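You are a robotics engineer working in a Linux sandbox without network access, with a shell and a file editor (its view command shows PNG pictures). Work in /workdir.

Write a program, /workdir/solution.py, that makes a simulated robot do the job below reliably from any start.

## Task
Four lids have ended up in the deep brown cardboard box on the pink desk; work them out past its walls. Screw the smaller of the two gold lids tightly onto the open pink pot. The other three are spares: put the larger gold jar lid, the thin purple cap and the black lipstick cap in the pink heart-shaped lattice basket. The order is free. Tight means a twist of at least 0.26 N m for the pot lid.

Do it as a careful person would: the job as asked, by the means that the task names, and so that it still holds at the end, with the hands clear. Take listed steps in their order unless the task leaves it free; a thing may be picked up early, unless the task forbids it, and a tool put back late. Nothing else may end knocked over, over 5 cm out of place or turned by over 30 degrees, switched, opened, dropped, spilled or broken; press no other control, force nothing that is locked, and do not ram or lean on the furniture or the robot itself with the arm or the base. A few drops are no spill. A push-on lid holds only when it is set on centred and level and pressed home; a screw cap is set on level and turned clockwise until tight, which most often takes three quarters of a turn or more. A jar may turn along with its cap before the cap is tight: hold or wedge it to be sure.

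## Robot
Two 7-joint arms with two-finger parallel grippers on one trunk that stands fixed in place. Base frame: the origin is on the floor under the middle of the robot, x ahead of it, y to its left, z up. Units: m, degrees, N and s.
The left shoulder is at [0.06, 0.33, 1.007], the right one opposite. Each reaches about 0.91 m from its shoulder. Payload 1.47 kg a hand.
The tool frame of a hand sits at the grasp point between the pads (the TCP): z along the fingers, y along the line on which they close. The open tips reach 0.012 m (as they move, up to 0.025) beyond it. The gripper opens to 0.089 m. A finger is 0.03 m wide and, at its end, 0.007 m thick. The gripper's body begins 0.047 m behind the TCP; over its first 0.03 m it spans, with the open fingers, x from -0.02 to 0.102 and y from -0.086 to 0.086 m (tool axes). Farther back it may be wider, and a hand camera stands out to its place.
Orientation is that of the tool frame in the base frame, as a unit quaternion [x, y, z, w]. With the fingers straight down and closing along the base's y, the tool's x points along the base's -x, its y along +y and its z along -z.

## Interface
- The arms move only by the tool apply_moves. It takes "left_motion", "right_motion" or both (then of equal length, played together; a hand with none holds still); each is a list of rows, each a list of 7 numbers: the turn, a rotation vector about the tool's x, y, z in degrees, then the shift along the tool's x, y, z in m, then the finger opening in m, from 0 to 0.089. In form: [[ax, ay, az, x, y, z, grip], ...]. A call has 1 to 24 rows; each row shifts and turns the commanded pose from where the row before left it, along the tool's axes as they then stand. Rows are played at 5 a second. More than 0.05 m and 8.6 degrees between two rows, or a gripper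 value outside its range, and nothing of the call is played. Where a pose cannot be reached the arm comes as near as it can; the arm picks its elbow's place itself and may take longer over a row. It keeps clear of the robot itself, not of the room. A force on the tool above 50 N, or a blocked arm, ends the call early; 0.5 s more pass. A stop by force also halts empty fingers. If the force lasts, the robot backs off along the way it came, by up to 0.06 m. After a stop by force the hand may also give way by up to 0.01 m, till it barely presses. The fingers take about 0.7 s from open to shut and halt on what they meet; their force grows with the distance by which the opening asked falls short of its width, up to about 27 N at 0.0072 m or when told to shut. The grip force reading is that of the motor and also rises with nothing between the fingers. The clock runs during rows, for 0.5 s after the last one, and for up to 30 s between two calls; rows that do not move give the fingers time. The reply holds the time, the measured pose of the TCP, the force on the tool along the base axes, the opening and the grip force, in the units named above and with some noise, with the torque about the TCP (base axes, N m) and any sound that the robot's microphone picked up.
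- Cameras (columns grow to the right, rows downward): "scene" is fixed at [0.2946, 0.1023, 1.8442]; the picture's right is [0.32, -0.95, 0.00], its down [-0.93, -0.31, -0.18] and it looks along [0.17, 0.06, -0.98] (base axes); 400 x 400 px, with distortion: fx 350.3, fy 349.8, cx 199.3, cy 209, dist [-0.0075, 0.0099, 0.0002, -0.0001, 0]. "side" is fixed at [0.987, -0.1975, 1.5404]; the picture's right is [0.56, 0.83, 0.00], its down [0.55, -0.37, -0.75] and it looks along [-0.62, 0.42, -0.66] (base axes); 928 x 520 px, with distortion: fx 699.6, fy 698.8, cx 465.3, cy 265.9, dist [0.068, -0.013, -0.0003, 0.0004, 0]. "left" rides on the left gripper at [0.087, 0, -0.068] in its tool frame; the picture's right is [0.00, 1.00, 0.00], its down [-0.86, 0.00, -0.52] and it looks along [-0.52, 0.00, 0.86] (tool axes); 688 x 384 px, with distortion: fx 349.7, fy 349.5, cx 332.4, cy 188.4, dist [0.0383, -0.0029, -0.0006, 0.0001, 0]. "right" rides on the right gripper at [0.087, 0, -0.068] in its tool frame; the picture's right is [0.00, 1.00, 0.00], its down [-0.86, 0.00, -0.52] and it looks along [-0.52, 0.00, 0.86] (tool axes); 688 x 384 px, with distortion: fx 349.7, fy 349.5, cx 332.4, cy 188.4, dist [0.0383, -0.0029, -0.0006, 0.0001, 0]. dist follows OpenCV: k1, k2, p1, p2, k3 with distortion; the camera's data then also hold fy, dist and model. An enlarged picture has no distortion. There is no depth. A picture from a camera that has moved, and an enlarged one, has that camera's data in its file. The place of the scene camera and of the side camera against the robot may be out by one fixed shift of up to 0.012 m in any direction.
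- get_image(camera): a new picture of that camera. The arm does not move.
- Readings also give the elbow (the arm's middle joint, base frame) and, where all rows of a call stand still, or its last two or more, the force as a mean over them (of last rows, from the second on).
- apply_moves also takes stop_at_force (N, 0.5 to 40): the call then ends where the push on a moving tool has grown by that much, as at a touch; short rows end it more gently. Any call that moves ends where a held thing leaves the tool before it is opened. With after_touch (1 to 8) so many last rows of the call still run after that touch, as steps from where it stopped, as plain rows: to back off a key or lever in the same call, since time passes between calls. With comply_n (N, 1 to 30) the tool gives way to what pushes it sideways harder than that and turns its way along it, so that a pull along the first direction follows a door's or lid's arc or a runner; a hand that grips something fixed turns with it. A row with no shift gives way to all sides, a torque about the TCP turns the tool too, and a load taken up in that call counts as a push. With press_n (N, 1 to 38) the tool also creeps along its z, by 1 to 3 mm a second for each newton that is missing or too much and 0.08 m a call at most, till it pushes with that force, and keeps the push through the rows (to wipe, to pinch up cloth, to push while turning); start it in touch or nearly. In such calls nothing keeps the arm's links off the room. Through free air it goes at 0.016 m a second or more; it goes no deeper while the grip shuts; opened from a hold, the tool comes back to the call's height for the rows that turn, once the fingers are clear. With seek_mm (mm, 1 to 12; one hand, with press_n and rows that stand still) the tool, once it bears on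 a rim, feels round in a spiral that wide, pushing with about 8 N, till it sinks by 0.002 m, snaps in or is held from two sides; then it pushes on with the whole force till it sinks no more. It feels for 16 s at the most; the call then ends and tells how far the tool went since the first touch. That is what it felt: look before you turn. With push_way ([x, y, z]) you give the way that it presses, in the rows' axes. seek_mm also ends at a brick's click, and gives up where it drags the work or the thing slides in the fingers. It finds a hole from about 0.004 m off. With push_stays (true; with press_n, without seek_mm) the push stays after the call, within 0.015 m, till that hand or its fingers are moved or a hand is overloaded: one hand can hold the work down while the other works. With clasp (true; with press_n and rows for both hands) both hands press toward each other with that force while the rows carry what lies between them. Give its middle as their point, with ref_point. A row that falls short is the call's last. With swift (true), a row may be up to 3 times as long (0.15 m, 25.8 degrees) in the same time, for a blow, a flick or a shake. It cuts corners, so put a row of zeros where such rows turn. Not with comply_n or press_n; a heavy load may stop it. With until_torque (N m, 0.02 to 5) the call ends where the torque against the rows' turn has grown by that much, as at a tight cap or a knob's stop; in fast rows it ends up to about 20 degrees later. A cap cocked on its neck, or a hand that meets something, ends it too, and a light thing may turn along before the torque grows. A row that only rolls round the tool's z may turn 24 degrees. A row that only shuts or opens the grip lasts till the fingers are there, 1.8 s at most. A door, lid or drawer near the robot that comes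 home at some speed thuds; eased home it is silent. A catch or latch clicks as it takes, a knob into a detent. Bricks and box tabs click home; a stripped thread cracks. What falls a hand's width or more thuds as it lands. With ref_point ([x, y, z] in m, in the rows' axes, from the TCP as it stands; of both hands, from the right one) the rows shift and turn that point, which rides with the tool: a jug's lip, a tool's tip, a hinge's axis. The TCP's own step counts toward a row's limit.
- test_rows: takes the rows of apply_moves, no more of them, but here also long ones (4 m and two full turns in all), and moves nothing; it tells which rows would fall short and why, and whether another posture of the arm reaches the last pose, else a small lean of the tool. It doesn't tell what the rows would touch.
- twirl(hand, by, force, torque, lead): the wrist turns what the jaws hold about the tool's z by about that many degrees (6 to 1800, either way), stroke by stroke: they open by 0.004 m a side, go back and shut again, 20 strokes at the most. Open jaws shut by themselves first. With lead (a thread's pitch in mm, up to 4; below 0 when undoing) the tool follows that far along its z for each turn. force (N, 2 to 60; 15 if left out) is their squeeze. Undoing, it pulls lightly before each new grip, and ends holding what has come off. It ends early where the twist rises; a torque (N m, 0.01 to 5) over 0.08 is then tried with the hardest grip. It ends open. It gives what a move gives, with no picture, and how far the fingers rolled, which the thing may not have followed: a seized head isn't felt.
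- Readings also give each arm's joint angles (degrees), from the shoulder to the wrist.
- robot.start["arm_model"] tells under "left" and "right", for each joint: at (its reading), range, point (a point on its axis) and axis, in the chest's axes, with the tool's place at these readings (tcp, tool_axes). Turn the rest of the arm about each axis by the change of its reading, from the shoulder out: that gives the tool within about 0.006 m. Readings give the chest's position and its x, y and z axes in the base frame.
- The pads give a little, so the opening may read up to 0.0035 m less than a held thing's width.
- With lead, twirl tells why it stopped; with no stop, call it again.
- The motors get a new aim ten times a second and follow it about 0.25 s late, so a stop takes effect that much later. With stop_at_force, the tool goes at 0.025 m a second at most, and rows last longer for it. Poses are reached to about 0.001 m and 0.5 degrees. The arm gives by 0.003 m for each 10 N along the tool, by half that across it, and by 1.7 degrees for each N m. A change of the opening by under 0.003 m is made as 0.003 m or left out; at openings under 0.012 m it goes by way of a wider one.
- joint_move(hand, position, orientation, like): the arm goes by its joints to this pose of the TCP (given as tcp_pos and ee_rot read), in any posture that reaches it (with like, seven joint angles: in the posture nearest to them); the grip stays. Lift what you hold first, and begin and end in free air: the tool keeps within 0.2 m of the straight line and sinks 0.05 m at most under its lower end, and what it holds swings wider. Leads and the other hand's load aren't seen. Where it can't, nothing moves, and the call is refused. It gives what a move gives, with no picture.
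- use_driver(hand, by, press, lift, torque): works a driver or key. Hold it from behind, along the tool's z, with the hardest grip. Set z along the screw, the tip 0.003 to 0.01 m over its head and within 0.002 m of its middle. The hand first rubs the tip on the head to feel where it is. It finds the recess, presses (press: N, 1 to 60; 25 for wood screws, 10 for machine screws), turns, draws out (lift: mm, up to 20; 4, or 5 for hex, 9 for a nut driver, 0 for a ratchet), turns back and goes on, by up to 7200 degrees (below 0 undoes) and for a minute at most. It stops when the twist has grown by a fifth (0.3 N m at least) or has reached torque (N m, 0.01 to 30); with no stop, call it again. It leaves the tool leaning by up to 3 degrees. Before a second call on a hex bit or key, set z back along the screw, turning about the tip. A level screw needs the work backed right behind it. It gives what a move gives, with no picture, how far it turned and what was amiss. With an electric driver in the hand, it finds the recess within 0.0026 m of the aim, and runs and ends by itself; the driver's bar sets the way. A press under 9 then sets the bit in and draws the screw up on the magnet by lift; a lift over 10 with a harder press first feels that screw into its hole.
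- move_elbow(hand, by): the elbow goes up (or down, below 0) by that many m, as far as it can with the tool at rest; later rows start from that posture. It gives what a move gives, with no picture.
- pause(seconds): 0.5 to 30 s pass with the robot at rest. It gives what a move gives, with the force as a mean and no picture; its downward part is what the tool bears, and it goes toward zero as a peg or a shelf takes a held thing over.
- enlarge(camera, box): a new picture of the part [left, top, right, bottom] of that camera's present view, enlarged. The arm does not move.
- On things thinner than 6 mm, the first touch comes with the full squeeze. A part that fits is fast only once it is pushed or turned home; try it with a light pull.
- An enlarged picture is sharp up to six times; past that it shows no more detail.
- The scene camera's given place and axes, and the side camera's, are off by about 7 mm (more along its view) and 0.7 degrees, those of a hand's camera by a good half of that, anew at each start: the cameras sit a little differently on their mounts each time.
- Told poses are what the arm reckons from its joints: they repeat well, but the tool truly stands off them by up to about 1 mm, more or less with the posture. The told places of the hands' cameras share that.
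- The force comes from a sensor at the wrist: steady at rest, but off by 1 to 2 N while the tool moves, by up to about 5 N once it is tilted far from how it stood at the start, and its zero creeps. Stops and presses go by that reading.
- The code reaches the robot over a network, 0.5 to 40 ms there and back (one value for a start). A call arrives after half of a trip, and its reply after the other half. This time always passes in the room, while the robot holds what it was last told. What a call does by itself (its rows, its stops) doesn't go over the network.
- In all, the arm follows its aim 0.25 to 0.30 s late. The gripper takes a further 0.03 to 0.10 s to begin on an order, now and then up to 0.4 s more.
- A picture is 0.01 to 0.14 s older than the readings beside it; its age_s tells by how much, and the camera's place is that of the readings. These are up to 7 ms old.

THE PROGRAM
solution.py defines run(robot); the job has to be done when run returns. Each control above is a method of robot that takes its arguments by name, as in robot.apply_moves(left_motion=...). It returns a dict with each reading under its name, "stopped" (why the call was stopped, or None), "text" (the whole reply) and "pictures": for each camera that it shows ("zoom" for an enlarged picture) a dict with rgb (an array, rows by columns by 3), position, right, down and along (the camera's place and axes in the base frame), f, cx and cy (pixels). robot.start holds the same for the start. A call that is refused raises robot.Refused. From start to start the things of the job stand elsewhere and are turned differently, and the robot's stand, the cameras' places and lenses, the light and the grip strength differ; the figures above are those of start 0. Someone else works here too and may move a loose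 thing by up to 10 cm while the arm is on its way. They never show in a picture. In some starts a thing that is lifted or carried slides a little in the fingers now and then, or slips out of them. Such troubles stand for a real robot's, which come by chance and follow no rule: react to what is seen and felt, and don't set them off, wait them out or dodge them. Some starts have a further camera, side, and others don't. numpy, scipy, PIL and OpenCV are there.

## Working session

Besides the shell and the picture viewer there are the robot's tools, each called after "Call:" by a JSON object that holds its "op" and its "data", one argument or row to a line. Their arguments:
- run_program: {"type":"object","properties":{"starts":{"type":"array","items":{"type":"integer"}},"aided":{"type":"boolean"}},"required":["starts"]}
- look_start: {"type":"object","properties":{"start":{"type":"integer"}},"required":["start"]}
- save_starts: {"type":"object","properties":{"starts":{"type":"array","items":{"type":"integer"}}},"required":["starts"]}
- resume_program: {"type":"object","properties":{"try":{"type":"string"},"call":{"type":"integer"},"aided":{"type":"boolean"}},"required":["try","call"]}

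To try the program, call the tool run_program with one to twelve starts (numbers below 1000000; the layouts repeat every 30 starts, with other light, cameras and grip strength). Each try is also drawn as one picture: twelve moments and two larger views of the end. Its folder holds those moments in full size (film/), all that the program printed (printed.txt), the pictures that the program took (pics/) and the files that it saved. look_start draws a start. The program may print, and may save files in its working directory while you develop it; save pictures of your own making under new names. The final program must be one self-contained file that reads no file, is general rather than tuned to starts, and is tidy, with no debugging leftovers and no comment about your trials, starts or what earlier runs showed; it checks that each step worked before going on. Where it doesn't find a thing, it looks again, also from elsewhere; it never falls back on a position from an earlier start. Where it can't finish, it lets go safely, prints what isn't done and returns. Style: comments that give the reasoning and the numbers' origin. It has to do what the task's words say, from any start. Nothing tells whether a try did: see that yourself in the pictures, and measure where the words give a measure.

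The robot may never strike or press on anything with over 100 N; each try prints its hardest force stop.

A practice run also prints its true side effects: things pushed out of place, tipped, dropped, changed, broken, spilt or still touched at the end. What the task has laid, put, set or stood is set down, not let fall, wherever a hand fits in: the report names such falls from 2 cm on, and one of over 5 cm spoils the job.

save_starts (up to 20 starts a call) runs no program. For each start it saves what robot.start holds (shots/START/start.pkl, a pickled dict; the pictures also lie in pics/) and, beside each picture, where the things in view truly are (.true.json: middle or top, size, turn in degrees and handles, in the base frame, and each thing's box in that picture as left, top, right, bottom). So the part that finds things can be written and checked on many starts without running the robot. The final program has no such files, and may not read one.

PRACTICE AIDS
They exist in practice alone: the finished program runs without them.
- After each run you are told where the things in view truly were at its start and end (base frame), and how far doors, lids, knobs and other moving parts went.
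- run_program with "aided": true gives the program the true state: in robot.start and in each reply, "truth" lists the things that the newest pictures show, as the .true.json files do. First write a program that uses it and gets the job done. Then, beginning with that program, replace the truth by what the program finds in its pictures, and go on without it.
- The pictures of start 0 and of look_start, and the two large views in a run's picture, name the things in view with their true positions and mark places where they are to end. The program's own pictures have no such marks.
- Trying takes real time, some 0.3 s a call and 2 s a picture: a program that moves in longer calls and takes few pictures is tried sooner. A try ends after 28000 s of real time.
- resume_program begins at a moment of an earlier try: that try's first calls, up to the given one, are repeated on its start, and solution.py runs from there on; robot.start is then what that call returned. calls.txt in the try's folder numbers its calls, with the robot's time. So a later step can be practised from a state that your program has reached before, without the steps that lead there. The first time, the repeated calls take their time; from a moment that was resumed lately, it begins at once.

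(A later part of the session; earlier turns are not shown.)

```bash
cd /workdir && ls dev dev/src && wc -l dev/src/*.py && cat dev/src/00_head.py dev/src/10_geometry.py dev/src/15_shapes.py
```

```text
dev:
E.pkl
E2.pkl
build.py
collect_tail.py
data.py
debug_tail.py
ed.py
geo.py
lg.py
lib0.py
m.png
m_left.png
m_right.png
m_scene.png
m_side.png
mont.py
pm.py
src
summ.py
t1.py
t_basket.py
t_basket2.py
t_box.py
t_cal.py
t_fine.py
t_flow.py
t_plan.py
t_things.py
vis.py

dev/src:
00_head.py
10_geometry.py
15_shapes.py
20_picture.py
25_find.py
30_plan.py
40_arm.py
50_desk.py
60_job.py
   13 dev/src/00_head.py
   63 dev/src/10_geometry.py
  146 dev/src/15_shapes.py
  144 dev/src/20_picture.py
  158 dev/src/25_find.py
  172 dev/src/30_plan.py
  190 dev/src/40_arm.py
  127 dev/src/50_desk.py
  246 dev/src/60_job.py
 1259 total
"""Take four lids out of a cardboard box: one is screwed onto its pot, three go into a basket."""

import contextlib
import functools
import itertools
from dataclasses import dataclass

import cv2
import numpy as np
from scipy import ndimage
from scipy.optimize import least_squares
from scipy.spatial.distance import cdist
from scipy.spatial.transform import Rotation
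# ---------------------------------------------------------------------------- geometry

X, Y, Z = np.eye(3)
FINGERS_DOWN = np.diag([-1.0, 1.0, -1.0])


def turn(axis, degrees):
    """The rotation about an axis; like most functions here it also works on whole arrays of values."""
    return Rotation.from_rotvec(np.asarray(degrees, float)[..., None] * axis, degrees=True).as_matrix()


def rotate(rot, v):
    return (rot @ v[..., None])[..., 0]


def unit(v):
    return v / np.linalg.norm(v, axis=-1, keepdims=True)


def bearing(v):
    return np.degrees(np.arctan2(v[..., 1], v[..., 0]))


def heading(degrees):
    return turn(Z, degrees)[..., 0]


def wrap(degrees):
    return (degrees + 180.0) % 360.0 - 180.0


def at_height(point, z):
    return np.array([point[0], point[1], z])


def apart(a, b):
    """Level distance between two points."""
    return np.hypot(a[..., 0] - b[..., 0], a[..., 1] - b[..., 1])


def hand_rotation(yaw, lean=0.0, roll=0.0):
    """At yaw 0 the hand's camera is on the robot's side; a lean above 0 raises the camera's side."""
    return turn(Z, yaw) @ FINGERS_DOWN @ turn(Y, lean) @ turn(X, roll)


def angle_between(rot_a, rot_b):
    return np.degrees(np.arccos(np.clip(((rot_a * rot_b).sum((-2, -1)) - 1) / 2, -1, 1)))


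def yaw_between(rot_a, rot_b):
    """The part of the turn from one orientation to another that goes round the vertical."""
    quat = Rotation.from_matrix(rot_b @ rot_a.T).as_quat()
    return wrap(2 * np.degrees(np.arctan2(quat[2], quat[3])))


def line(a, b, step):
    a, b = np.asarray(a, float), np.asarray(b, float)
    return np.linspace(a, b, int(np.linalg.norm(b - a) / step) + 2)


def level_grid(middle, reach, step):
    offsets = np.arange(-round(reach / step), round(reach / step) + 1) * step
    return middle + np.stack(np.meshgrid(offsets, offsets, [0.0]), -1).reshape(-1, 3)
# ---------------------------------------------------------------------------- the things and the hand


def outside(a, b):
    """Signed distance from a corner, given the signed distances from its two faces."""
    return np.hypot(np.maximum(a, 0), np.maximum(b, 0)) + np.minimum(np.maximum(a, b), 0)


class Thing:
    """Something of known shape. `centre` and `axes` (z along it) say where it was last seen, if at all.
    Each kind has gap(points): the distance of each point from it, below zero inside it."""

    centre = axes = None

    def local(self, points):
        return (points - self.centre) @ self.axes


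class Cylinder(Thing):
    """A lid, a cap or the pot. `corners` trace the outline by which it is found in a picture."""

    def __init__(self, name, colour, width, length, coloured_width=None):
        self.name, self.colour, self.radius, self.length = name, colour, width / 2, length
        self.corners = (coloured_width or width) / 2 * heading(np.arange(0, 360, 15))
        self.flat = length < self.radius

    @property
    def lying(self):
        return abs(self.axes[2, 2]) < 0.5

    @property
    def top(self):
        return self.centre[2] + (self.surface() @ self.axes[2]).max()

    def surface(self):
        """Points on both rims and half way between them, in its own axes."""
        rim = self.radius * unit(self.corners)
        return np.vstack([rim + share * self.length * Z for share in (-0.5, 0, 0.5)])

    def gap(self, points):
        local = self.local(points)
        return outside(np.hypot(local[..., 0], local[..., 1]) - self.radius, np.abs(local[..., 2]) - self.length / 2)


class Container(Thing):
    FLOOR = 0.004

    def inset(self, points):
        """How far each point lies inside the walls, seen from above."""
        return -outside(*np.moveaxis(np.abs(self.local(points)[..., :2]) - self.INNER, -1, 0))


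class Box(Container):
    """The cardboard box: 0.18 x 0.24 x 0.09 m outside, of 4 mm card; `centre` is half way up."""

    name, colour, length = "box", "brown", 0.09
    INNER = np.array([0.086, 0.116])
    corners = np.array([[1, 1, 0], [-1, 1, 0], [-1, -1, 0], [1, -1, 0]]) * [0.09, 0.12, 0]

    @property
    def top(self):
        return self.centre[2] + self.length / 2

    def gap(self, points):
        return outside(np.abs(self.inset(points) + self.FLOOR / 2) - self.FLOOR / 2, points[..., 2] - self.top)


class Basket(Container):
    """The lattice basket, long along its own y; `centre` is the middle of its foot. Its end walls are
    low, and its long walls rise from their height in half an ellipse with a solid rim."""

    name = "basket"
    INNER = np.array([0.042, 0.0725])
    OUTER = np.array([0.049, 0.077])
    END_HEIGHT = 0.075
    ARCH_RISE = 0.056

    @property
    def top(self):
        return self.centre[2] + self.END_HEIGHT + self.ARCH_RISE

    def gap(self, points):
        x, y, z = np.moveaxis(self.local(points), -1, 0)
        x, y, rise = np.abs(x), np.abs(y), np.maximum(z - self.END_HEIGHT, 0)
        past_arch = (np.hypot(y / self.OUTER[1], rise / self.ARCH_RISE) - 1) * self.ARCH_RISE
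        long_walls = outside(np.maximum(self.INNER[0] - x, x - self.OUTER[0]), past_arch)
        end_walls = outside(np.maximum(self.INNER[1] - y, y - self.OUTER[1]),
                            np.maximum(x - self.OUTER[0], z - self.END_HEIGHT))
        return np.minimum(long_walls, end_walls)

    def edges(self):
        """Points on the edges of its rims and of its floor, and the way each edge runs there."""
        angle = np.radians(np.linspace(15, 165, 21))
        arch = np.c_[0 * angle, self.OUTER[1] * np.cos(angle), self.END_HEIGHT + self.ARCH_RISE * np.sin(angle)]
        curves = []
        for x, y in (self.INNER, self.OUTER, -self.INNER, -self.OUTER):
            curves += [arch + [x, 0, 0], line([-0.036, y, self.END_HEIGHT], [0.036, y, self.END_HEIGHT], 0.008)]
        for x, y in (self.INNER + 0.001, -self.INNER - 0.001):
            curves += [line([x, -0.06, self.FLOOR], [x, 0.06, self.FLOOR], 0.008),
                       line([-0.036, y, self.FLOOR], [0.036, y, self.FLOOR], 0.008)]
        return np.vstack(curves), unit(np.vstack([np.gradient(curve, axis=0) for curve in curves]))

    def lattice(self):
        """Points spread over its four walls."""
        return np.array([[x, y, z] for x in (-0.045, 0.045) for y in (-0.05, -0.017, 0.017, 0.05) for z in (0.02, 0.06, 0.1)]
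                        + [[x, y, z] for x in (-0.02, 0.02) for y in (-0.075, 0.075) for z in (0.02, 0.055)])


FULL_OPENING = 0.089


def linkage(opening):
    """The fingers ride on 55 mm links hinged 35 mm beside the tool's axis, 91 mm behind the TCP.
    Gives the links' angle and the tool z of the fingertips, which reach further as they shut."""
    angle = np.arccos((opening / 2 - 0.009) / 0.055)
    return angle, 0.055 * np.sin(angle) - 0.030


def slab(outline, half, across):
    """Points on an outline of (sideways, z) corners, drawn out by +-half along tool axis `across`."""
    edge = np.vstack([line(a, b, 0.006)[:-1] for a, b in zip(outline, outline[1:] + outline[:1])])
    return np.vstack([np.insert(edge, across, offset, axis=1) for offset in line(-half, half, 0.009)])


@functools.cache
def finger_shape(opening):
    """The finger on the tool's +y side with its link, as measured in the hand's own pictures."""
    angle, tip = linkage(opening)
    pad = opening / 2
    joint = (0.041 + 0.055 * np.cos(angle), tip - 0.058)
    knuckle = (0.035 + 0.056 * np.cos(angle - 0.445), 0.056 * np.sin(angle - 0.445) - 0.091)
    finger = [(pad, tip), (pad + 0.007, tip), (pad + 0.007, tip - 0.009), (pad + 0.0135, tip - 0.009),
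              (pad + 0.016, tip - 0.045), joint, (pad, tip - 0.045)]
    return np.vstack([slab(finger, 0.016, 0), slab([joint, knuckle, (0.04, -0.094)], 0.007, 0)])


@functools.cache
def hand_shape(opening):
    """Points on the whole hand in tool axes: fingers, body, camera, its stalk and the plug opposite."""
    finger = finger_shape(opening)
    body = [(-0.023, -0.047), (0.023, -0.047), (0.0375, -0.15), (-0.0375, -0.15)]
    camera = [(0.080, -0.078), (0.104, -0.064), (0.115, -0.085), (0.092, -0.098)]
    stalk = [(0.035, -0.115), (0.085, -0.086)]
    plug = [(-0.03, -0.081), (-0.059, -0.081), (-0.059, -0.118)]
    return np.vstack([finger, finger * [1, -1, 1], slab(body, 0.052, 1), slab(camera, 0.013, 1),
                      slab(stalk, 0.005, 1), slab(plug, 0.02, 1)])
```

```bash
cd /workdir && cat dev/src/20_picture.py dev/src/25_find.py
```

```text
# ---------------------------------------------------------------------------- pictures

DESK_PINK = (0.52, 0.10)  # log(red/green) and log(blue/green) of the desk in neutral light


class Picture:
    """A camera picture that maps between pixels and the base frame."""

    def __init__(self, data, cast=None):
        self.rgb = np.ascontiguousarray(data["rgb"], np.uint8)
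        self.cast = colour_cast(self.rgb) if cast is None else cast
        self.focal = np.array([data["f"], data.get("fy", data["f"])])
        self.middle = np.array([data["cx"], data["cy"]])
        self.lens = np.array(data.get("dist", np.zeros(5)), float)
        self.told = (np.array(data["position"], float),
                     Rotation.from_matrix(np.array([data["right"], data["down"], data["along"]]).T).as_matrix())
        self.place, self.axes = self.told
        self.hidden = np.zeros(self.rgb.shape[:2], np.uint8)
        self.maps = {}

    def correct(self, error):
        """Apply a mounting error: a shift (m) and a turn (rad), both in the camera's own axes."""
        place, axes = self.told
        self.place, self.axes = place + axes @ error[:3], axes @ Rotation.from_rotvec(error[3:]).as_matrix()
        return self

    def hide(self, points):
        """Leave out the part of the picture that a convex body (a finger) covers."""
        ahead = points[(points - self.place) @ self.axes[:, 2] > 0.03]
        hull = cv2.convexHull(self.pixels(ahead).round().astype(np.int32))
        cv2.fillConvexPoly(self.hidden, hull, 1)
        cv2.polylines(self.hidden, [hull], True, 1, 14)

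    def pixels(self, points):
        local = (points - self.place) @ self.axes
        # Far outside the picture the lens formula folds back, so such points are held at its border.
        x, y = np.moveaxis(np.clip(local[..., :2] / np.maximum(local[..., 2:], 1e-3), -1.5, 1.5), -1, 0)
        k1, k2, p1, p2, k3 = self.lens
        r2 = x * x + y * y
        radial = 1 + r2 * (k1 + r2 * (k2 + r2 * k3))
        return np.stack([x * radial + 2 * p1 * x * y + p2 * (r2 + 2 * x * x),
                         y * radial + 2 * p2 * x * y + p1 * (r2 + 2 * y * y)], -1) * self.focal + self.middle

    def own_rays(self, pixels):
        matrix = np.array([[self.focal[0], 0, self.middle[0]], [0, self.focal[1], self.middle[1]], [0, 0, 1]])
        flat = cv2.undistortPoints(np.asarray(pixels, float).reshape(-1, 1, 2), matrix, self.lens)[:, 0]
        return unit(np.c_[flat, np.ones(len(flat))])

    def on_level(self, pixels, z):
        rays = self.own_rays(pixels) @ self.axes.T
        return self.place + rays * ((z - self.place[2]) / rays[:, 2:])

    def size_of(self, length, point):
        return length * self.focal[0] / max((point - self.place) @ self.axes[:, 2], 0.05)

    def sample(self, kind, pixels):
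        """The map of this kind at these pixels; NaN where the picture shows nothing."""
        if kind not in self.maps:
            self.maps[kind] = np.where(self.hidden, np.nan, colour_map(self.rgb, self.cast, kind)).astype(np.float32)
        return ndimage.map_coordinates(self.maps[kind], [pixels[..., 1], pixels[..., 0]], order=1, cval=np.nan)


def log_colours(rgb):
    """The logarithms of red/green, of blue/green and of green. The two ratios hardly change in a shadow."""
    red, green, blue = np.moveaxis(np.log(cv2.GaussianBlur(rgb.astype(np.float32), (0, 0), 0.8) + 6), -1, 0)
    return red - green, blue - green, green


def colour_cast(rgb):
    """What the light and the camera add to the two ratios, judged by the desk's pink."""
    reddish, bluish, _ = log_colours(rgb)
    desk = (reddish > 0.3) & (reddish + bluish > 0.3) & (rgb[..., 0] > 70) & (rgb.max(-1) < 240)
    return np.median([reddish[desk], bluish[desk]], axis=1) - DESK_PINK if desk.mean() > 0.02 else np.zeros(2)


def colour_map(rgb, cast, kind):
    """How unlike the named colour each pixel is; the numbers are each paint's ratios in neutral light."""
    reddish, bluish, green = log_colours(rgb)
    reddish, bluish = reddish - cast[0], bluish - cast[1]
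    if kind == "gold":  # a highlight washes the yellow out, but no card is that bright
        return bluish + 1.0 - 1.2 * np.clip(green - np.log(170), 0, np.maximum(-bluish, 0) * 2)
    if kind == "brown":
        return np.hypot(reddish - 0.22, np.maximum(bluish + 0.4, 0))
    if kind == "purple":  # both ratios grow on its shaded side
        return np.hypot(np.maximum(np.abs(reddish - 0.45 * bluish) - 0.1, 0), np.minimum(bluish - 0.5, 0))
    if kind == "black":
        return np.hypot(np.hypot(reddish - 0.13, bluish), 0.6 * np.maximum(green - np.log(65), 0))
    if kind == "white":
        return np.hypot(np.hypot(reddish - 0.03, bluish + 0.08), 0.5 * np.minimum(green - np.log(130), 0))
    if kind == "pink":
        return np.hypot(np.minimum(reddish - 0.3, 0), np.minimum(bluish + 0.08, 0))
    return np.exp(green) if kind == "green" else green


def shared_features(pictures, middle):
    """Match features between each two pictures. All are first redrawn as the level through `middle`
    would look from straight above, so that one feature has the same look and nearly the same place in all."""
    step = 0.001
    plan = level_grid(middle, 0.36, step).reshape(-1, 721, 3)
    sift = cv2.SIFT_create(contrastThreshold=0.015)
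    features = []
    for picture in pictures:
        view = picture.sample("green", picture.pixels(plan))
        clear = cv2.erode(np.isfinite(view).astype(np.uint8), np.ones((13, 13)))
        keys = sift.detect(np.nan_to_num(view).clip(0, 255).astype(np.uint8), clear)
        keys = [cv2.KeyPoint(*pt, size, 0, 0, octave) for pt, size, octave in {(k.pt, k.size, k.octave) for k in keys}]
        keys, looks = sift.compute(np.nan_to_num(view).clip(0, 255).astype(np.uint8), keys)
        if len(keys) > 10:
            # OpenCV's SIFT reports its points a quarter of a pixel too far right and down.
            places = plan[0, 0] + np.array([[k.pt[0] - 0.25, k.pt[1] - 0.25, 0] for k in keys]) * step
            features.append((picture, places, picture.own_rays(picture.pixels(places)), looks))
    pairs = []
    for (a, places_a, rays_a, looks_a), (b, places_b, rays_b, looks_b) in itertools.combinations(features, 2):
        unlike = cdist(looks_a, looks_b) + 1000 * (cdist(places_a, places_b) > 0.08)
        best, second = np.sort(unlike, axis=1)[:, :2].T
        good = (best < 0.8 * second) & (best < 280)
        pairs.append((a, b, rays_a[good], rays_b[unlike.argmin(1)[good]]))
    return pairs


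def mounting_error(pictures, middle):
    """How a hand camera truly sits on its mount, from the rule that the rays to one feature must meet.
    Gives the error and the number of matches that agree with it."""
    pairs = shared_features([picture.correct(np.zeros(6)) for picture in pictures], middle)
    # The unknowns count in units of their told spread: first the mount's, then each arm pose's.
    spread = np.repeat([[0.003, 0.005]] + [[0.0004, 0.0007]] * len(pictures), 3, axis=1)

    def misses(unknowns):
        errors = unknowns.reshape(-1, 6) * spread
        for picture, own in zip(pictures, errors[1:]):
            picture.correct(errors[0] + own)
        found = [np.zeros(0)]
        for a, b, rays_a, rays_b in pairs:
            base = unit(b.place - a.place)
            across_a, across_b = np.cross(base, rays_a @ a.axes.T), np.cross(base, rays_b @ b.axes.T)
            found.append(a.focal[0] * np.cross(across_a, across_b) @ base / np.sqrt((across_a**2 + across_b**2).sum(1)))
        return np.concatenate(found)

    unknowns = np.zeros(spread.size)
    for scale in (8.0, 4.0, 2.0, 1.0, 0.7, 0.5, 0.5):  # pixels; false matches lose their weight step by step
        weight = 1 / (1 + (misses(unknowns) / scale) ** 2) / min(scale, 1.0)
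        unknowns = least_squares(lambda u: np.r_[weight * misses(u), u], unknowns, method="lm").x
    agreeing = int((np.abs(misses(unknowns)) < 1).sum())
    return unknowns[:6] * spread[0], agreeing
# ---------------------------------------------------------------------------- finding things
# A pose is a row of five numbers: x, y, z of the middle, then the yaw and the tilt of the axis in degrees.


def pose_axes(poses):
    return Rotation.from_euler("ZY", poses[..., 3:5], degrees=True).as_matrix()


def put(thing, pose):
    thing.centre, thing.axes = pose[:3].copy(), pose_axes(pose)


def outline_score(pictures, solid, poses, width, sharp=False, end_only=False):
    """For each pose, how much more the solid's colour shows just inside its outline than just outside:
    the mean round the outline and over the pictures, from -1 to 1. `width` is how far it looks, in m."""
    axes = pose_axes(poses)
    corners = solid.corners
    following = np.roll(corners, -1, axis=0)
    outward = unit(np.cross(following - corners, Z))
    shares = (np.arange(48 // len(corners)) + 0.5)[:, None, None, None] / (48 // len(corners))
    total = 0.0
    for picture in pictures:
        eye = np.einsum("nj,njk->nk", picture.place - poses[:, :3], axes)
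        # A side that faces the camera adds its far edge to the outline, any other side its near edge.
        facing = eye @ outward.T > (corners * outward).sum(1)
        way = np.where(eye[:, 2:] > 0, 1.0, -1.0)
        levels = np.repeat(np.where(facing & (not end_only), -way, way) * solid.length / 2, 2, axis=1)
        ring = np.stack([corners, following], 1).reshape(-1, 3) + levels[..., None] * Z
        start = picture.pixels(poses[:, None, :3] + np.einsum("njk,nmk->nmj", axes, ring))
        run = np.roll(start, -1, axis=1) - start
        length = np.linalg.norm(run, axis=-1)
        out = run[..., ::-1] * [-1, 1] * (way / np.maximum(length, 1e-9))[..., None]
        spots = start + shares * run
        wide = out * max(1.5, picture.size_of(max(width, 0.0025), poses[:, :3].mean(0)))
        contrast = np.tanh((picture.sample(solid.colour, spots + wide) - picture.sample(solid.colour, spots - wide)) / 0.35)
        if sharp:
            contrast = contrast + np.sqrt(np.abs(picture.sample("green", spots + out) - picture.sample("green", spots - out)) / 40 + 0.05)
        shown = np.maximum((np.isfinite(contrast).mean(0) * length).sum(1), 0.7 * length.sum(1) + 1e-9)
        total += (np.nan_to_num(contrast).mean(0) * length).sum(1) / shown
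    return total / len(pictures)


def climb(score, pose, steps, finest=0.0002):
    """Improve a pose by trying its neighbours, in ever smaller steps. Gives the pose and its score."""
    steps = np.array(steps, float)
    around = np.array(list(itertools.product(*[(0, -1, 1) if step else (0,) for step in steps])))
    while True:
        for _ in range(8):
            scores = score(pose + around * steps, steps[:3].max())
            pose = pose + around[scores.argmax()] * steps
            if scores.argmax() == 0:
                break
        if steps[:3].max() <= finest:
            return pose, scores.max()
        steps /= 2


def search(score, poses, steps, finest=0.0002, tries=3):
    """Score all the poses, and refine the best few that lie well apart."""
    if not len(poses):
        return []
    scores = np.concatenate([score(poses[k:k + 1000], max(steps[:3])) for k in range(0, len(poses), 1000)])
    found = []
    while len(found) < tries and np.isfinite(scores.max()):
        pose = poses[scores.argmax()]
        found.append(climb(score, pose, steps, finest))
        scores[np.linalg.norm(poses[:, :3] - pose[:3], axis=1) < 3 * max(steps[:3])] = -np.inf
    return found


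def coloured(pictures, kind, points, limit):
    """Which of the points show this colour in at least half of the pictures that show them at all."""
    unlike = np.array([picture.sample(kind, picture.pixels(points)) for picture in pictures])
    return (unlike < limit).sum(0) >= np.maximum(np.isfinite(unlike).sum(0) / 2, 1)


def turned(points, yaws, tilt=0.0):
    return np.vstack([np.c_[points, np.tile([yaw, tilt], (len(points), 1))] for yaw in yaws])


def thing_score(pictures, thing, poses, width, sharp=False):
    """A standing thing shows its whole outline and that of its top; the pot is told by its balm alone."""
    ends = [True] if thing.colour == "white" else [False] if abs(poses[0, 4]) > 60 else [False, True]
    return np.mean([outline_score(pictures, thing, poses, width, sharp, end_only) for end_only in ends], axis=0)


def best_of(found):
    return max(found, key=lambda hit: hit[1], default=(None, 0.0))


def spot_cylinder(pictures, thing, places):
    """The best pose of a thing that stands or lies on one of these places, and its score."""
    score = functools.partial(thing_score, pictures, thing)
    limit = 0.6 if thing.colour == "gold" else 0.25
    standing = places[coloured(pictures, thing.colour, places + thing.length * Z, limit)]
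    found = search(score, turned(standing + thing.length / 2 * Z, [0]), [0.003, 0.003, 0, 0, 0])
    if thing.length > 3 * thing.radius:
        lying = places[coloured(pictures, thing.colour, places + thing.radius * Z, limit)]
        found += search(score, turned(lying + thing.radius * Z, range(0, 180, 15), 90), [0.003, 0.003, 0, 6, 0])
    pose, best = best_of(found)
    if found:
        # Colour is blurred in these cameras, so the last millimetres go by the edges of brightness too.
        near = turned(level_grid(pose[:3], 0.003, 0.001), [pose[3]], pose[4])
        pose, _ = search(functools.partial(score, sharp=True), near, [0.0005, 0.0005, 0, 0, 0], tries=1)[0]
    return pose, best


def spot_box(pictures, box, middles, steps, finest):
    """The best pose of the box with its centre near one of these points, and its score."""
    middles = middles[coloured(pictures, "brown", middles, 0.2)]
    # It stands on the pink desk, so much of a ring round it is pink.
    ring = 0.2 * heading(np.arange(0, 360, 30)) - box.length / 2 * Z
    middles = middles[coloured(pictures, "pink", middles[:, None] + ring, 0.1).mean(1) > 0.3]
    return best_of(search(functools.partial(outline_score, pictures, box), turned(middles, range(0, 180, 15)), steps, finest))


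def edge_score(pictures, basket, poses, width):
    """For each pose, how much more the brightness changes across the basket's edges than along them.
    Its pink is the desk's, so it is told by its long clean edges among the short ones of the lattice."""
    points, ways = basket.edges()
    axes = pose_axes(poses)
    total = 0.0
    for picture in pictures:
        spots, ahead = (picture.pixels(poses[:, None, :3] + np.einsum("njk,mk->nmj", axes, p))
                        for p in (points, points + 0.001 * ways))
        along = unit(ahead - spots + 1e-9) * max(1.2, picture.size_of(width, poses[:, :3].mean(0)))
        change = [np.tanh(np.abs(picture.sample("light", spots + way) - picture.sample("light", spots - way)) / 0.3)
                  for way in (along[..., ::-1] * [-1, 1], along)]
        contrast = change[0] - change[1]
        total += np.nansum(contrast, axis=1) / np.maximum(np.isfinite(contrast).sum(1), 0.7 * len(points))
    return total / len(pictures)


def spot_basket(pictures, basket, middle, reach):
    """The best pose near `middle`, and its score: first by pink lattice all over its walls, then by its edges."""
    textures = []
    for picture in pictures:
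        blur = picture.size_of(0.004, middle)
        light = colour_map(picture.rgb, picture.cast, "light")
        busy = np.minimum(np.abs(light - cv2.GaussianBlur(light, (0, 0), blur)) / 0.1, 1)
        pink = colour_map(cv2.GaussianBlur(picture.rgb, (0, 0), blur), picture.cast, "pink") < 0.1
        textures.append(np.where(picture.hidden, np.nan, cv2.GaussianBlur(busy * pink, (0, 0), 1.5 * blur)))

    def texture(points):
        values = np.array([ndimage.map_coordinates(t, np.moveaxis(p.pixels(points)[..., ::-1], -1, 0), order=0, cval=np.nan)
                           for p, t in zip(pictures, textures)])
        return np.nansum(values, axis=0) / (np.isfinite(values).sum(0) + 0.5)

    def lattice_score(poses, _width):
        return texture(poses[:, None, :3] + np.einsum("njk,mk->nmj", pose_axes(poses), basket.lattice())).mean(1)

    places = level_grid(middle, reach, 0.015)
    places = places[texture(places + 0.05 * Z) > 0.05]
    found = []
    for pose, _ in search(lattice_score, turned(places, range(0, 180, 20)), [0.016, 0.016, 0, 10, 0], 0.004, tries=5):
        near = turned(level_grid(pose[:3], 0.018, 0.003), pose[3] + np.arange(-15, 16, 5))
        found += search(functools.partial(edge_score, pictures, basket), near, [0.002, 0.002, 0, 2, 0])
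    return best_of(found)
```

```bash
cd /workdir && cat dev/src/30_plan.py dev/src/40_arm.py
```

```text
# ---------------------------------------------------------------------------- planning
# The hand comes down and goes up vertically and all obstacles stand on the desk, so a plan only
# needs checking at its lowest pose. Each merit counts in metres of room round the hand.

AMPLE = 0.012       # more room than this is no better: the pictures place things to about 2 mm
PAD_HALF = 0.016    # half a finger's width
FLOOR_GAP = 0.003   # left under the shut fingertips
LID_TILT = 32.0     # at this slant the jar lid is 7 mm narrower than the basket, and hangs down to its floor
SLIDE_SHARE = 0.72  # a lid under the fingertips goes this much of their way
POT_TILT = 28.0     # lets the holding hand reach the pot from the side and still stay above the desk
TWIST_RANGE = 40.0  # a snug lid is tight within about 20 degrees


@dataclass
class Plan:
    pos: np.ndarray
    rot: np.ndarray
    room: float


def best_choice(merit, *ranges):
    """The values within their ranges that have the most merit: the best of a crowd breed the next crowd."""
    low, high = np.array(ranges, float).T
    random = np.random.default_rng(0)
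    choices = random.uniform(low, high, (1500, len(low)))
    for spread in (0.15, 0.1, 0.07, 0.05, 0.03, 0.02, 0.01):
        best = choices[np.argsort(-merit(*choices.T))[:20]]
        young = np.repeat(best, 10, axis=0) + random.normal(0, spread, (200, len(low))) * (high - low)
        choices = np.vstack([best, np.clip(young, low, high)])
    return choices[merit(*choices.T).argmax()]


def room(pos, rot, shape, obstacles):
    """For each tool pose, the smallest gap between the shape's points and the obstacles."""
    points = pos[..., None, :] + shape @ np.swapaxes(rot, -1, -2)
    gaps = np.full(points.shape[:-1], AMPLE)
    for obstacle in obstacles:
        low = points[..., 2] < obstacle.top + AMPLE
        gaps[low] = np.minimum(gaps[low], obstacle.gap(points[low]))
    return gaps.min(-1)


def opening_for(thing):
    """Little play round a lid, which lies near walls; more round a cap, which a brush would topple."""
    return min(2 * thing.radius + (0.024 if thing.radius < 0.02 else 0.013), FULL_OPENING)


def pad_point(rot, lean, opening, across):
    """From the TCP to a point on the fingertips' end, `across` toward the corner that the lean brings lowest."""
    return rotate(rot, linkage(opening)[1] * Z - np.multiply.outer(across * np.clip(lean / 5, -1, 1), X))


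def grasp_pose(thing, yaw, lean):
    """The fingers shut level, across the thing's axis."""
    if thing.lying:
        yaw = bearing(thing.axes[:, 2]) + 180 * np.round(yaw / 180)
    rot, width = hand_rotation(yaw, lean), 2 * thing.radius
    if not (thing.flat or thing.lying):  # by its top 15 mm, which keeps the hand high at the basket
        return at_height(thing.centre, thing.top - 0.008) - rot @ ((linkage(width)[1] - 0.007) * Z), rot
    # The pads' lowest corners go almost to the floor, and 3 mm past the line on which they meet the thing.
    bottom = 2 * thing.centre[2] - thing.top
    pos = thing.centre - pad_point(rot, lean, width, PAD_HALF - 0.0035)
    pos[..., 2] = bottom + FLOOR_GAP - pad_point(rot, lean, width, PAD_HALF)[..., 2]
    return pos, rot


def grasp_merit(arm, thing, obstacles, leans, yaw, lean, shift=0.0):
    """`leans` holds the least, the best and the most lean with which the thing can be put down again."""
    pos, rot = grasp_pose(thing, yaw, lean)
    gap = room(pos + shift, rot, hand_shape(opening_for(thing)), obstacles)
    return gap - 0.0003 * np.abs(lean - leans[1]) - arm.strain(pos + shift, rot)


def plan_grasp(arm, thing, obstacles, leans):
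    merit = functools.partial(grasp_merit, arm, thing, obstacles, leans)
    pos, rot = grasp_pose(thing, *best_choice(merit, (0, 360), leans[::2]))
    return Plan(pos, rot, room(pos, rot, hand_shape(opening_for(thing)), obstacles))


def plan_shift(arm, lid, obstacles, leans):
    """Where to slide a lid, past nothing else, so that the hand fits round it."""
    def merit(x, y, yaw, lean):
        shift = np.c_[x, y, 0 * x]
        on_way = np.min([room(lid.centre + share * shift, lid.axes, lid.surface(), obstacles) for share in (0.4, 0.7, 1)], axis=0)
        return (grasp_merit(arm, lid, obstacles, leans, yaw, lean, shift)
                - np.maximum(0.008 - on_way, 0) - 0.02 * np.hypot(x, y))

    return np.r_[best_choice(merit, (-0.06, 0.06), (-0.06, 0.06), (0, 360), leans[::2])[:2], 0]


def plan_press(arm, lid, obstacles, way):
    """How to set the shut fingertips on a lid so that they stay on it, and clear of the rest, all the way."""
    def pose(x, y, yaw, lean):
        rot = hand_rotation(yaw, lean)
        return at_height(lid.centre, lid.top) + np.stack([x, y, 0 * x], -1) - pad_point(rot, lean, 0.0, PAD_HALF), rot

    def gap(pos, rot):
        return np.min([room(pos + share * way, rot, hand_shape(0.0), obstacles) for share in (0, 0.5, 1)], axis=0)

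    def merit(x, y, yaw, lean):
        pos, rot = pose(x, y, yaw, lean)
        slip = (1 - SLIDE_SHARE) * way
        off_middle = np.maximum(np.hypot(x, y), np.hypot(x + slip[0], y + slip[1]))
        return (gap(pos, rot) - 0.0002 * lean - 0.1 * off_middle - np.maximum(off_middle - lid.radius + 0.01, 0)
                - arm.strain(pos, rot) - arm.strain(pos + way, rot))

    pos, rot = pose(*best_choice(merit, (-0.025, 0.025), (-0.025, 0.025), (0, 360), (0, 35)))
    return Plan(pos, rot, gap(pos, rot))


def release_opening(thing):
    return min(2 * thing.radius + 0.007, FULL_OPENING)


def plan_stowing(arm, basket, others):
    """How to set the held thing down in the basket: as low as the hand fits in, and a cap upright."""
    hold = arm.hold
    # The camera stays on the robot's side, where it has been looking for anything in the way.
    square = bearing(basket.axes[:, 0])
    square -= 180 * np.round((square - bearing(basket.centre - arm.shoulder)) / 180)
    hand = hand_shape(release_opening(hold.thing))

    def pose(x, y, height, yaw, lean, roll):
        rot = hand_rotation(square + yaw, lean, roll)
        pos = basket.centre + np.stack([x, y, 0 * x], -1) @ turn(Z, square).T - rot @ hold.offset
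        pos[..., 2] = basket.centre[2] + basket.FLOOR + np.maximum(height, 0) - (rot[..., 2, :] @ hold.shape().T).min(-1)
        return pos, rot

    def gap(pos, rot):
        return room(pos, rot, np.vstack([hand, hold.shape()]), [basket] + others)

    def merit(x, y, height, yaw, lean, roll):
        pos, rot = pose(x, y, height, yaw, lean, roll)
        if hold.thing.flat:  # toward one end, which leaves the floor at the other for the caps
            fault = 0.3 * np.abs(y - 0.015)
        else:
            upright = np.abs(rot[:, 2] @ hold.axes[:, 2])
            fault = 0.0 if hold.thing.lying else 0.0001 * np.degrees(np.arccos(np.minimum(upright, 1)))
        return np.minimum(gap(pos, rot), 0.003) - 0.1 * np.maximum(height, 0) - fault - arm.strain(pos, rot)

    pos, rot = pose(*best_choice(merit, (-0.03, 0.03), (-0.06, 0.06), (-0.03, 0.04), (-15, 15), (-20, 15), (-12, 12)))
    return Plan(pos, rot, gap(pos, rot))


def plan_tightening(turner, holder, pot, above_foot, obstacles):
    """The turner lifts the pot by its lid and leans away; the holder takes its body from the side, camera up.
    Gives the turner's orientation on the standing pot, its plan in the air and the holder's plan."""
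    foot = pot.centre - pot.length / 2 * Z
    side = np.sign(holder.shoulder[1] - turner.shoulder[1])

    def poses(toward, camera, lift):
        tip_over = turn(heading(toward - 90), POT_TILT)
        axis, out = tip_over @ Z, rotate(tip_over, heading(toward))
        base = foot + np.multiply.outer(lift, Z)
        # The holder's pads reach from 4 mm under the foot to 9 mm under the lid, and 7 mm past the pot's axis.
        return (base + above_foot * axis, tip_over @ hand_rotation(toward + camera),
                base + 0.012 * axis + 0.010 * out, np.stack([axis, np.cross(axis, out), -out], -1))

    def gaps(turn_pos, turn_rot, hold_pos, hold_rot):
        return (np.minimum(*[room(turn_pos, turn_rot @ turn(Z, twist), hand_shape(0.06), obstacles) for twist in (0, TWIST_RANGE)]),
                room(hold_pos, hold_rot, hand_shape(opening_for(pot)), obstacles))

    def merit(toward, camera, lift):
        turn_pos, turn_rot, hold_pos, hold_rot = poses(toward, camera, lift)
        return (np.minimum(*gaps(turn_pos, turn_rot, hold_pos, hold_rot)) - 0.2 * lift - 0.0001 * np.abs(toward - 105 * side)
                - turner.strain(turn_pos, turn_rot) - holder.strain(hold_pos, hold_rot))

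    # All through the twist the turner's camera points away from the holder's to within 55 degrees.
    toward, camera, lift = best_choice(merit, sorted((85 * side, 135 * side)), (TWIST_RANGE - 55, 55), (0.025, 0.05))
    turn_pos, turn_rot, hold_pos, hold_rot = poses(toward, camera, lift)
    turn_gap, hold_gap = gaps(turn_pos, turn_rot, hold_pos, hold_rot)
    return hand_rotation(toward + camera), Plan(turn_pos, turn_rot, turn_gap), Plan(hold_pos, hold_rot, hold_gap)
# ---------------------------------------------------------------------------- one arm

MAX_ROWS = 24
TOUCH = 3.0  # N: just over the 1 to 2 N by which the force reading is off while the tool moves
# The hand camera in the tool frame: its place, and its right, down and viewing axes as columns.
CAMERA_PLACE = np.array([0.087, 0.0, -0.068])
CAMERA_AXES = np.array([[0.0, -0.856, -0.517], [1.0, 0.0, 0.0], [0.0, -0.517, 0.856]])


class Setback(Exception):
    """A step did not work out. The hands are made safe, and it is tried again from a new look."""


@dataclass
class Hold:
    """A thing in the fingers, with its centre and its axes in the tool frame."""

    thing: Cylinder
    offset: np.ndarray
    axes: np.ndarray
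    origin: tuple = None  # the tool pose at which it was taken

    def shape(self):
        return self.offset + self.thing.surface() @ self.axes.T


def blend(start, goal, yaw, step, step_degrees):
    """Poses along a straight line that go round the vertical by `yaw`, which may be the long way."""
    (pos_a, rot_a), (pos_b, rot_b) = start, goal
    rest = Rotation.from_matrix(rot_a.T @ turn(Z, -yaw) @ rot_b).as_rotvec()
    angle = abs(yaw) + np.degrees(np.linalg.norm(rest))
    count = int(max(np.linalg.norm(pos_b - pos_a) / step, angle / step_degrees)) + 1
    return [(pos_a + s * (pos_b - pos_a), turn(Z, s * yaw) @ rot_a @ Rotation.from_rotvec(s * rest).as_matrix())
            for s in np.arange(1, count + 1) / count]


class Arm:
    def __init__(self, robot, readings, name):
        self.robot, self.readings, self.name = robot, readings, name
        model = robot.start["arm_model"][name]
        joints, along = np.array(model["point"]), np.array(model["tool_axes"][2])
        self.shoulder = joints[0] + robot.start["chest position"]
        self.span = np.linalg.norm(joints[3] - joints[0]) + np.linalg.norm(joints[5] - joints[3])
        self.wrist_back = (model["tcp"] - joints[5]) @ along
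        self.wrist_aside = np.linalg.norm(np.cross(model["tcp"] - joints[5], along))
        self.roll_sign = np.sign(model["axis"][6] @ along)
        self.grip = FULL_OPENING
        self.hold = None
        self.mount, self.cast = np.zeros(6), None  # its camera's errors of place and of colour
        self.failed = []  # tool poses that proved blocked or out of reach

    def read(self, what):
        return np.array(self.readings[f"{self.name}_{what}"])

    @property
    def pos(self):
        return self.read("tcp_pos")

    @property
    def rot(self):
        return Rotation.from_quat(self.read("ee_rot")).as_matrix()

    def strain(self, pos, rot):
        """What speaks against a tool pose: a nearly stretched arm, or a like pose that has failed."""
        along = rot[..., 2]
        wrist = pos - self.wrist_back * along - self.shoulder
        needed = np.hypot(np.linalg.norm(np.cross(wrist, along), axis=-1) - self.wrist_aside, (wrist * along).sum(-1))
        strain = np.maximum(needed - self.span + 0.02, 0)
        for old_pos, old_rot in self.failed:
            strain = strain + 0.01 * (apart(pos, old_pos) < 0.02) * np.maximum(1 - angle_between(rot, old_rot) / 30, 0)
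        return strain

    def rows(self, poses):
        rows = []
        for (pos_a, rot_a), (pos_b, rot_b) in zip([(self.pos, self.rot)] + poses, poses):
            spin = Rotation.from_matrix(rot_a.T @ rot_b).as_rotvec(degrees=True)
            rows.append([*spin.tolist(), *(rot_a.T @ (pos_b - pos_a)).tolist(), float(self.grip)])
        return rows

    def still(self, count):
        return [[0.0] * 6 + [float(self.grip)]] * count

    def play(self, rows, **options):
        """Tells whether a stop that was asked for ended the rows; any other stop is a setback."""
        for first in range(0, len(rows), MAX_ROWS):
            self.readings.update(self.robot.apply_moves(**{self.name + "_motion": rows[first:first + MAX_ROWS]}, **options))
            self.check_hold()
            if "asked" in (self.readings["stopped"] or ""):
                return True
            if self.readings["stopped"]:
                raise Setback(self.readings["stopped"])
        return False

    def grips(self, thing):
        """The pads give by up to 3.5 mm."""
        return -0.005 < self.read("gripper_width") - 2 * thing.radius < 0.003

    def check_hold(self):
        if self.hold:
            thing = self.hold.thing
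            thing.centre = self.pos + self.rot @ self.hold.offset
            if not self.grips(thing):
                self.hold = None
                raise Setback(f"the {thing.name} slipped out of the fingers")

        self.grip, self.hold = opening, None
        self.play(self.still(3))

    def glide(self, pos, rot=None, step=0.03, **options):
        """A short straight move."""
        rot = self.rot if rot is None else rot
        poses = blend((self.pos, self.rot), (pos, rot), yaw_between(self.rot, rot), step, 8.0)
        return self.play(self.rows(poses) + self.still(2), **options)

    def roll(self, pos, rot):
        """About what the last joint reads at a pose: 0 with the camera on the hand's far side."""
        return self.roll_sign * wrap(bearing(pos - self.shoulder) - bearing(rot[:, 1]) - 90)

    def legs(self, stops):
        """(start, goal, yaw) for each stop. Past 150 degrees either way the arm spares its last joint by
        swinging the elbow: inward at the upper end, outward and into the room at the lower one. So each
        turn goes the way round that keeps the joint between -155 and 205 degrees."""
        start, joint = (self.pos, self.rot), self.read("joint angles")[6]
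        legs, roll = [], joint + wrap(self.roll(*start) - joint)
        for goal in stops:
            yaw, new_roll = yaw_between(start[1], goal[1]), 25 + wrap(self.roll(*goal) - 25)
            swing = wrap(bearing(goal[0] - self.shoulder) - bearing(start[0] - self.shoulder))
            if abs(yaw) > 1:
                yaw += 360 * round((swing - self.roll_sign * (new_roll - roll) - yaw) / 360)
            legs.append((start, goal, yaw))
            start, roll = goal, roll + self.roll_sign * (swing - yaw)
        return legs

    def travel(self, pos, rot, height, then=()):
        """Go up to `height`, over and down to a pose, if the arm can also go on from there to the poses `then`.
        Tells whether it could."""
        elbow = self.read("elbow") - self.shoulder
        outward = elbow @ heading(bearing(self.pos - self.shoulder) + 90) * np.sign(self.shoulder[1])
        if outward > 0.1 or elbow[2] < 0.05:  # turns of the hand let the elbow drift
            self.readings.update(self.robot.move_elbow(hand=self.name, by=0.15))
        stops = [(at_height(self.pos, height), self.rot)] if self.pos[2] < height - 0.003 else []
        stops += [(at_height(pos, max(height, pos[2])), rot), (pos, rot)]
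        legs = self.legs(stops + list(then))
        trial = self.rows([pose for leg in legs for pose in blend(*leg, 1.0, 60.0)])
        if self.robot.test_rows(**{self.name + "_motion": trial}).get(self.name + " hand would fall short"):
            return False
        self.play(self.rows([pose for leg in legs[:len(stops)] for pose in blend(*leg, 0.04, 8.0)]) + self.still(1))
        return np.linalg.norm(self.pos - pos) < 0.006

    def park(self):
        """High in front of its own shoulder, where it is out of the other arm's way and off the desk."""
        place = self.shoulder + [0.28, 0.0, 0.19]
        if np.linalg.norm(self.pos - place) > 0.01:
            self.travel(place, hand_rotation(180), self.shoulder[2])

    def look(self, at_held=False):
        """A picture without the parts that the fingers and what they hold cover."""
        picture = Picture(self.robot.get_image(camera=self.name)["pictures"][self.name], self.cast).correct(self.mount)
        finger = finger_shape(round(float(self.read("gripper_width")), 3))
        for shape in [finger, finger * [1, -1, 1]] + ([self.hold.shape()] if self.hold and not at_held else []):
            picture.hide(self.pos + shape @ self.rot.T)
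        return picture

    def view(self, target, distance, height, side=0.0, slant=0.0):
        """A picture with the target in its middle, or None if that is out of reach. The camera rides on the
        hand's far side, which leans the wrist toward the robot; for a far target it leans further."""
        out = bearing(target - self.shoulder)
        for back in (0, 10, 20, 30, 40):
            axes = turn(heading(out - 90), back) @ turn(Z, out + side) @ turn(Y, slant) @ np.c_[-Y, -X, -Z]
            rot = Rotation.from_matrix(axes @ CAMERA_AXES.T).as_matrix()
            pos = target - distance * axes[:, 2] - rot @ CAMERA_PLACE
            pos[2] = max(pos[2], height - 0.02)
            if self.strain(pos, rot) < 0.015 and self.travel(pos, rot, height):
                return self.look()
        return None

    def measure_hold(self):
        """See how the held thing sits now: it may have slid along the pads or pivoted between them."""
        hold, pictures = self.hold, [self.look(at_held=True)]

        def score(slips, width):
            centres = self.pos + (hold.offset + slips[:, :3]) @ self.rot.T
            axes = self.rot @ turn(Y, slips[:, 3]) @ hold.axes[:, 2]
            poses = np.c_[centres, bearing(axes), np.degrees(np.arccos(np.clip(axes[:, 2], -1, 1)))]
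            return thing_score(pictures, hold.thing, poses, width)

        slip, fit = climb(score, np.zeros(4), [0.004, 0, 0.004, 6])
        self.hold = Hold(hold.thing, hold.offset + slip[:3], turn(Y, slip[3]) @ hold.axes, hold.origin)
        return fit
```

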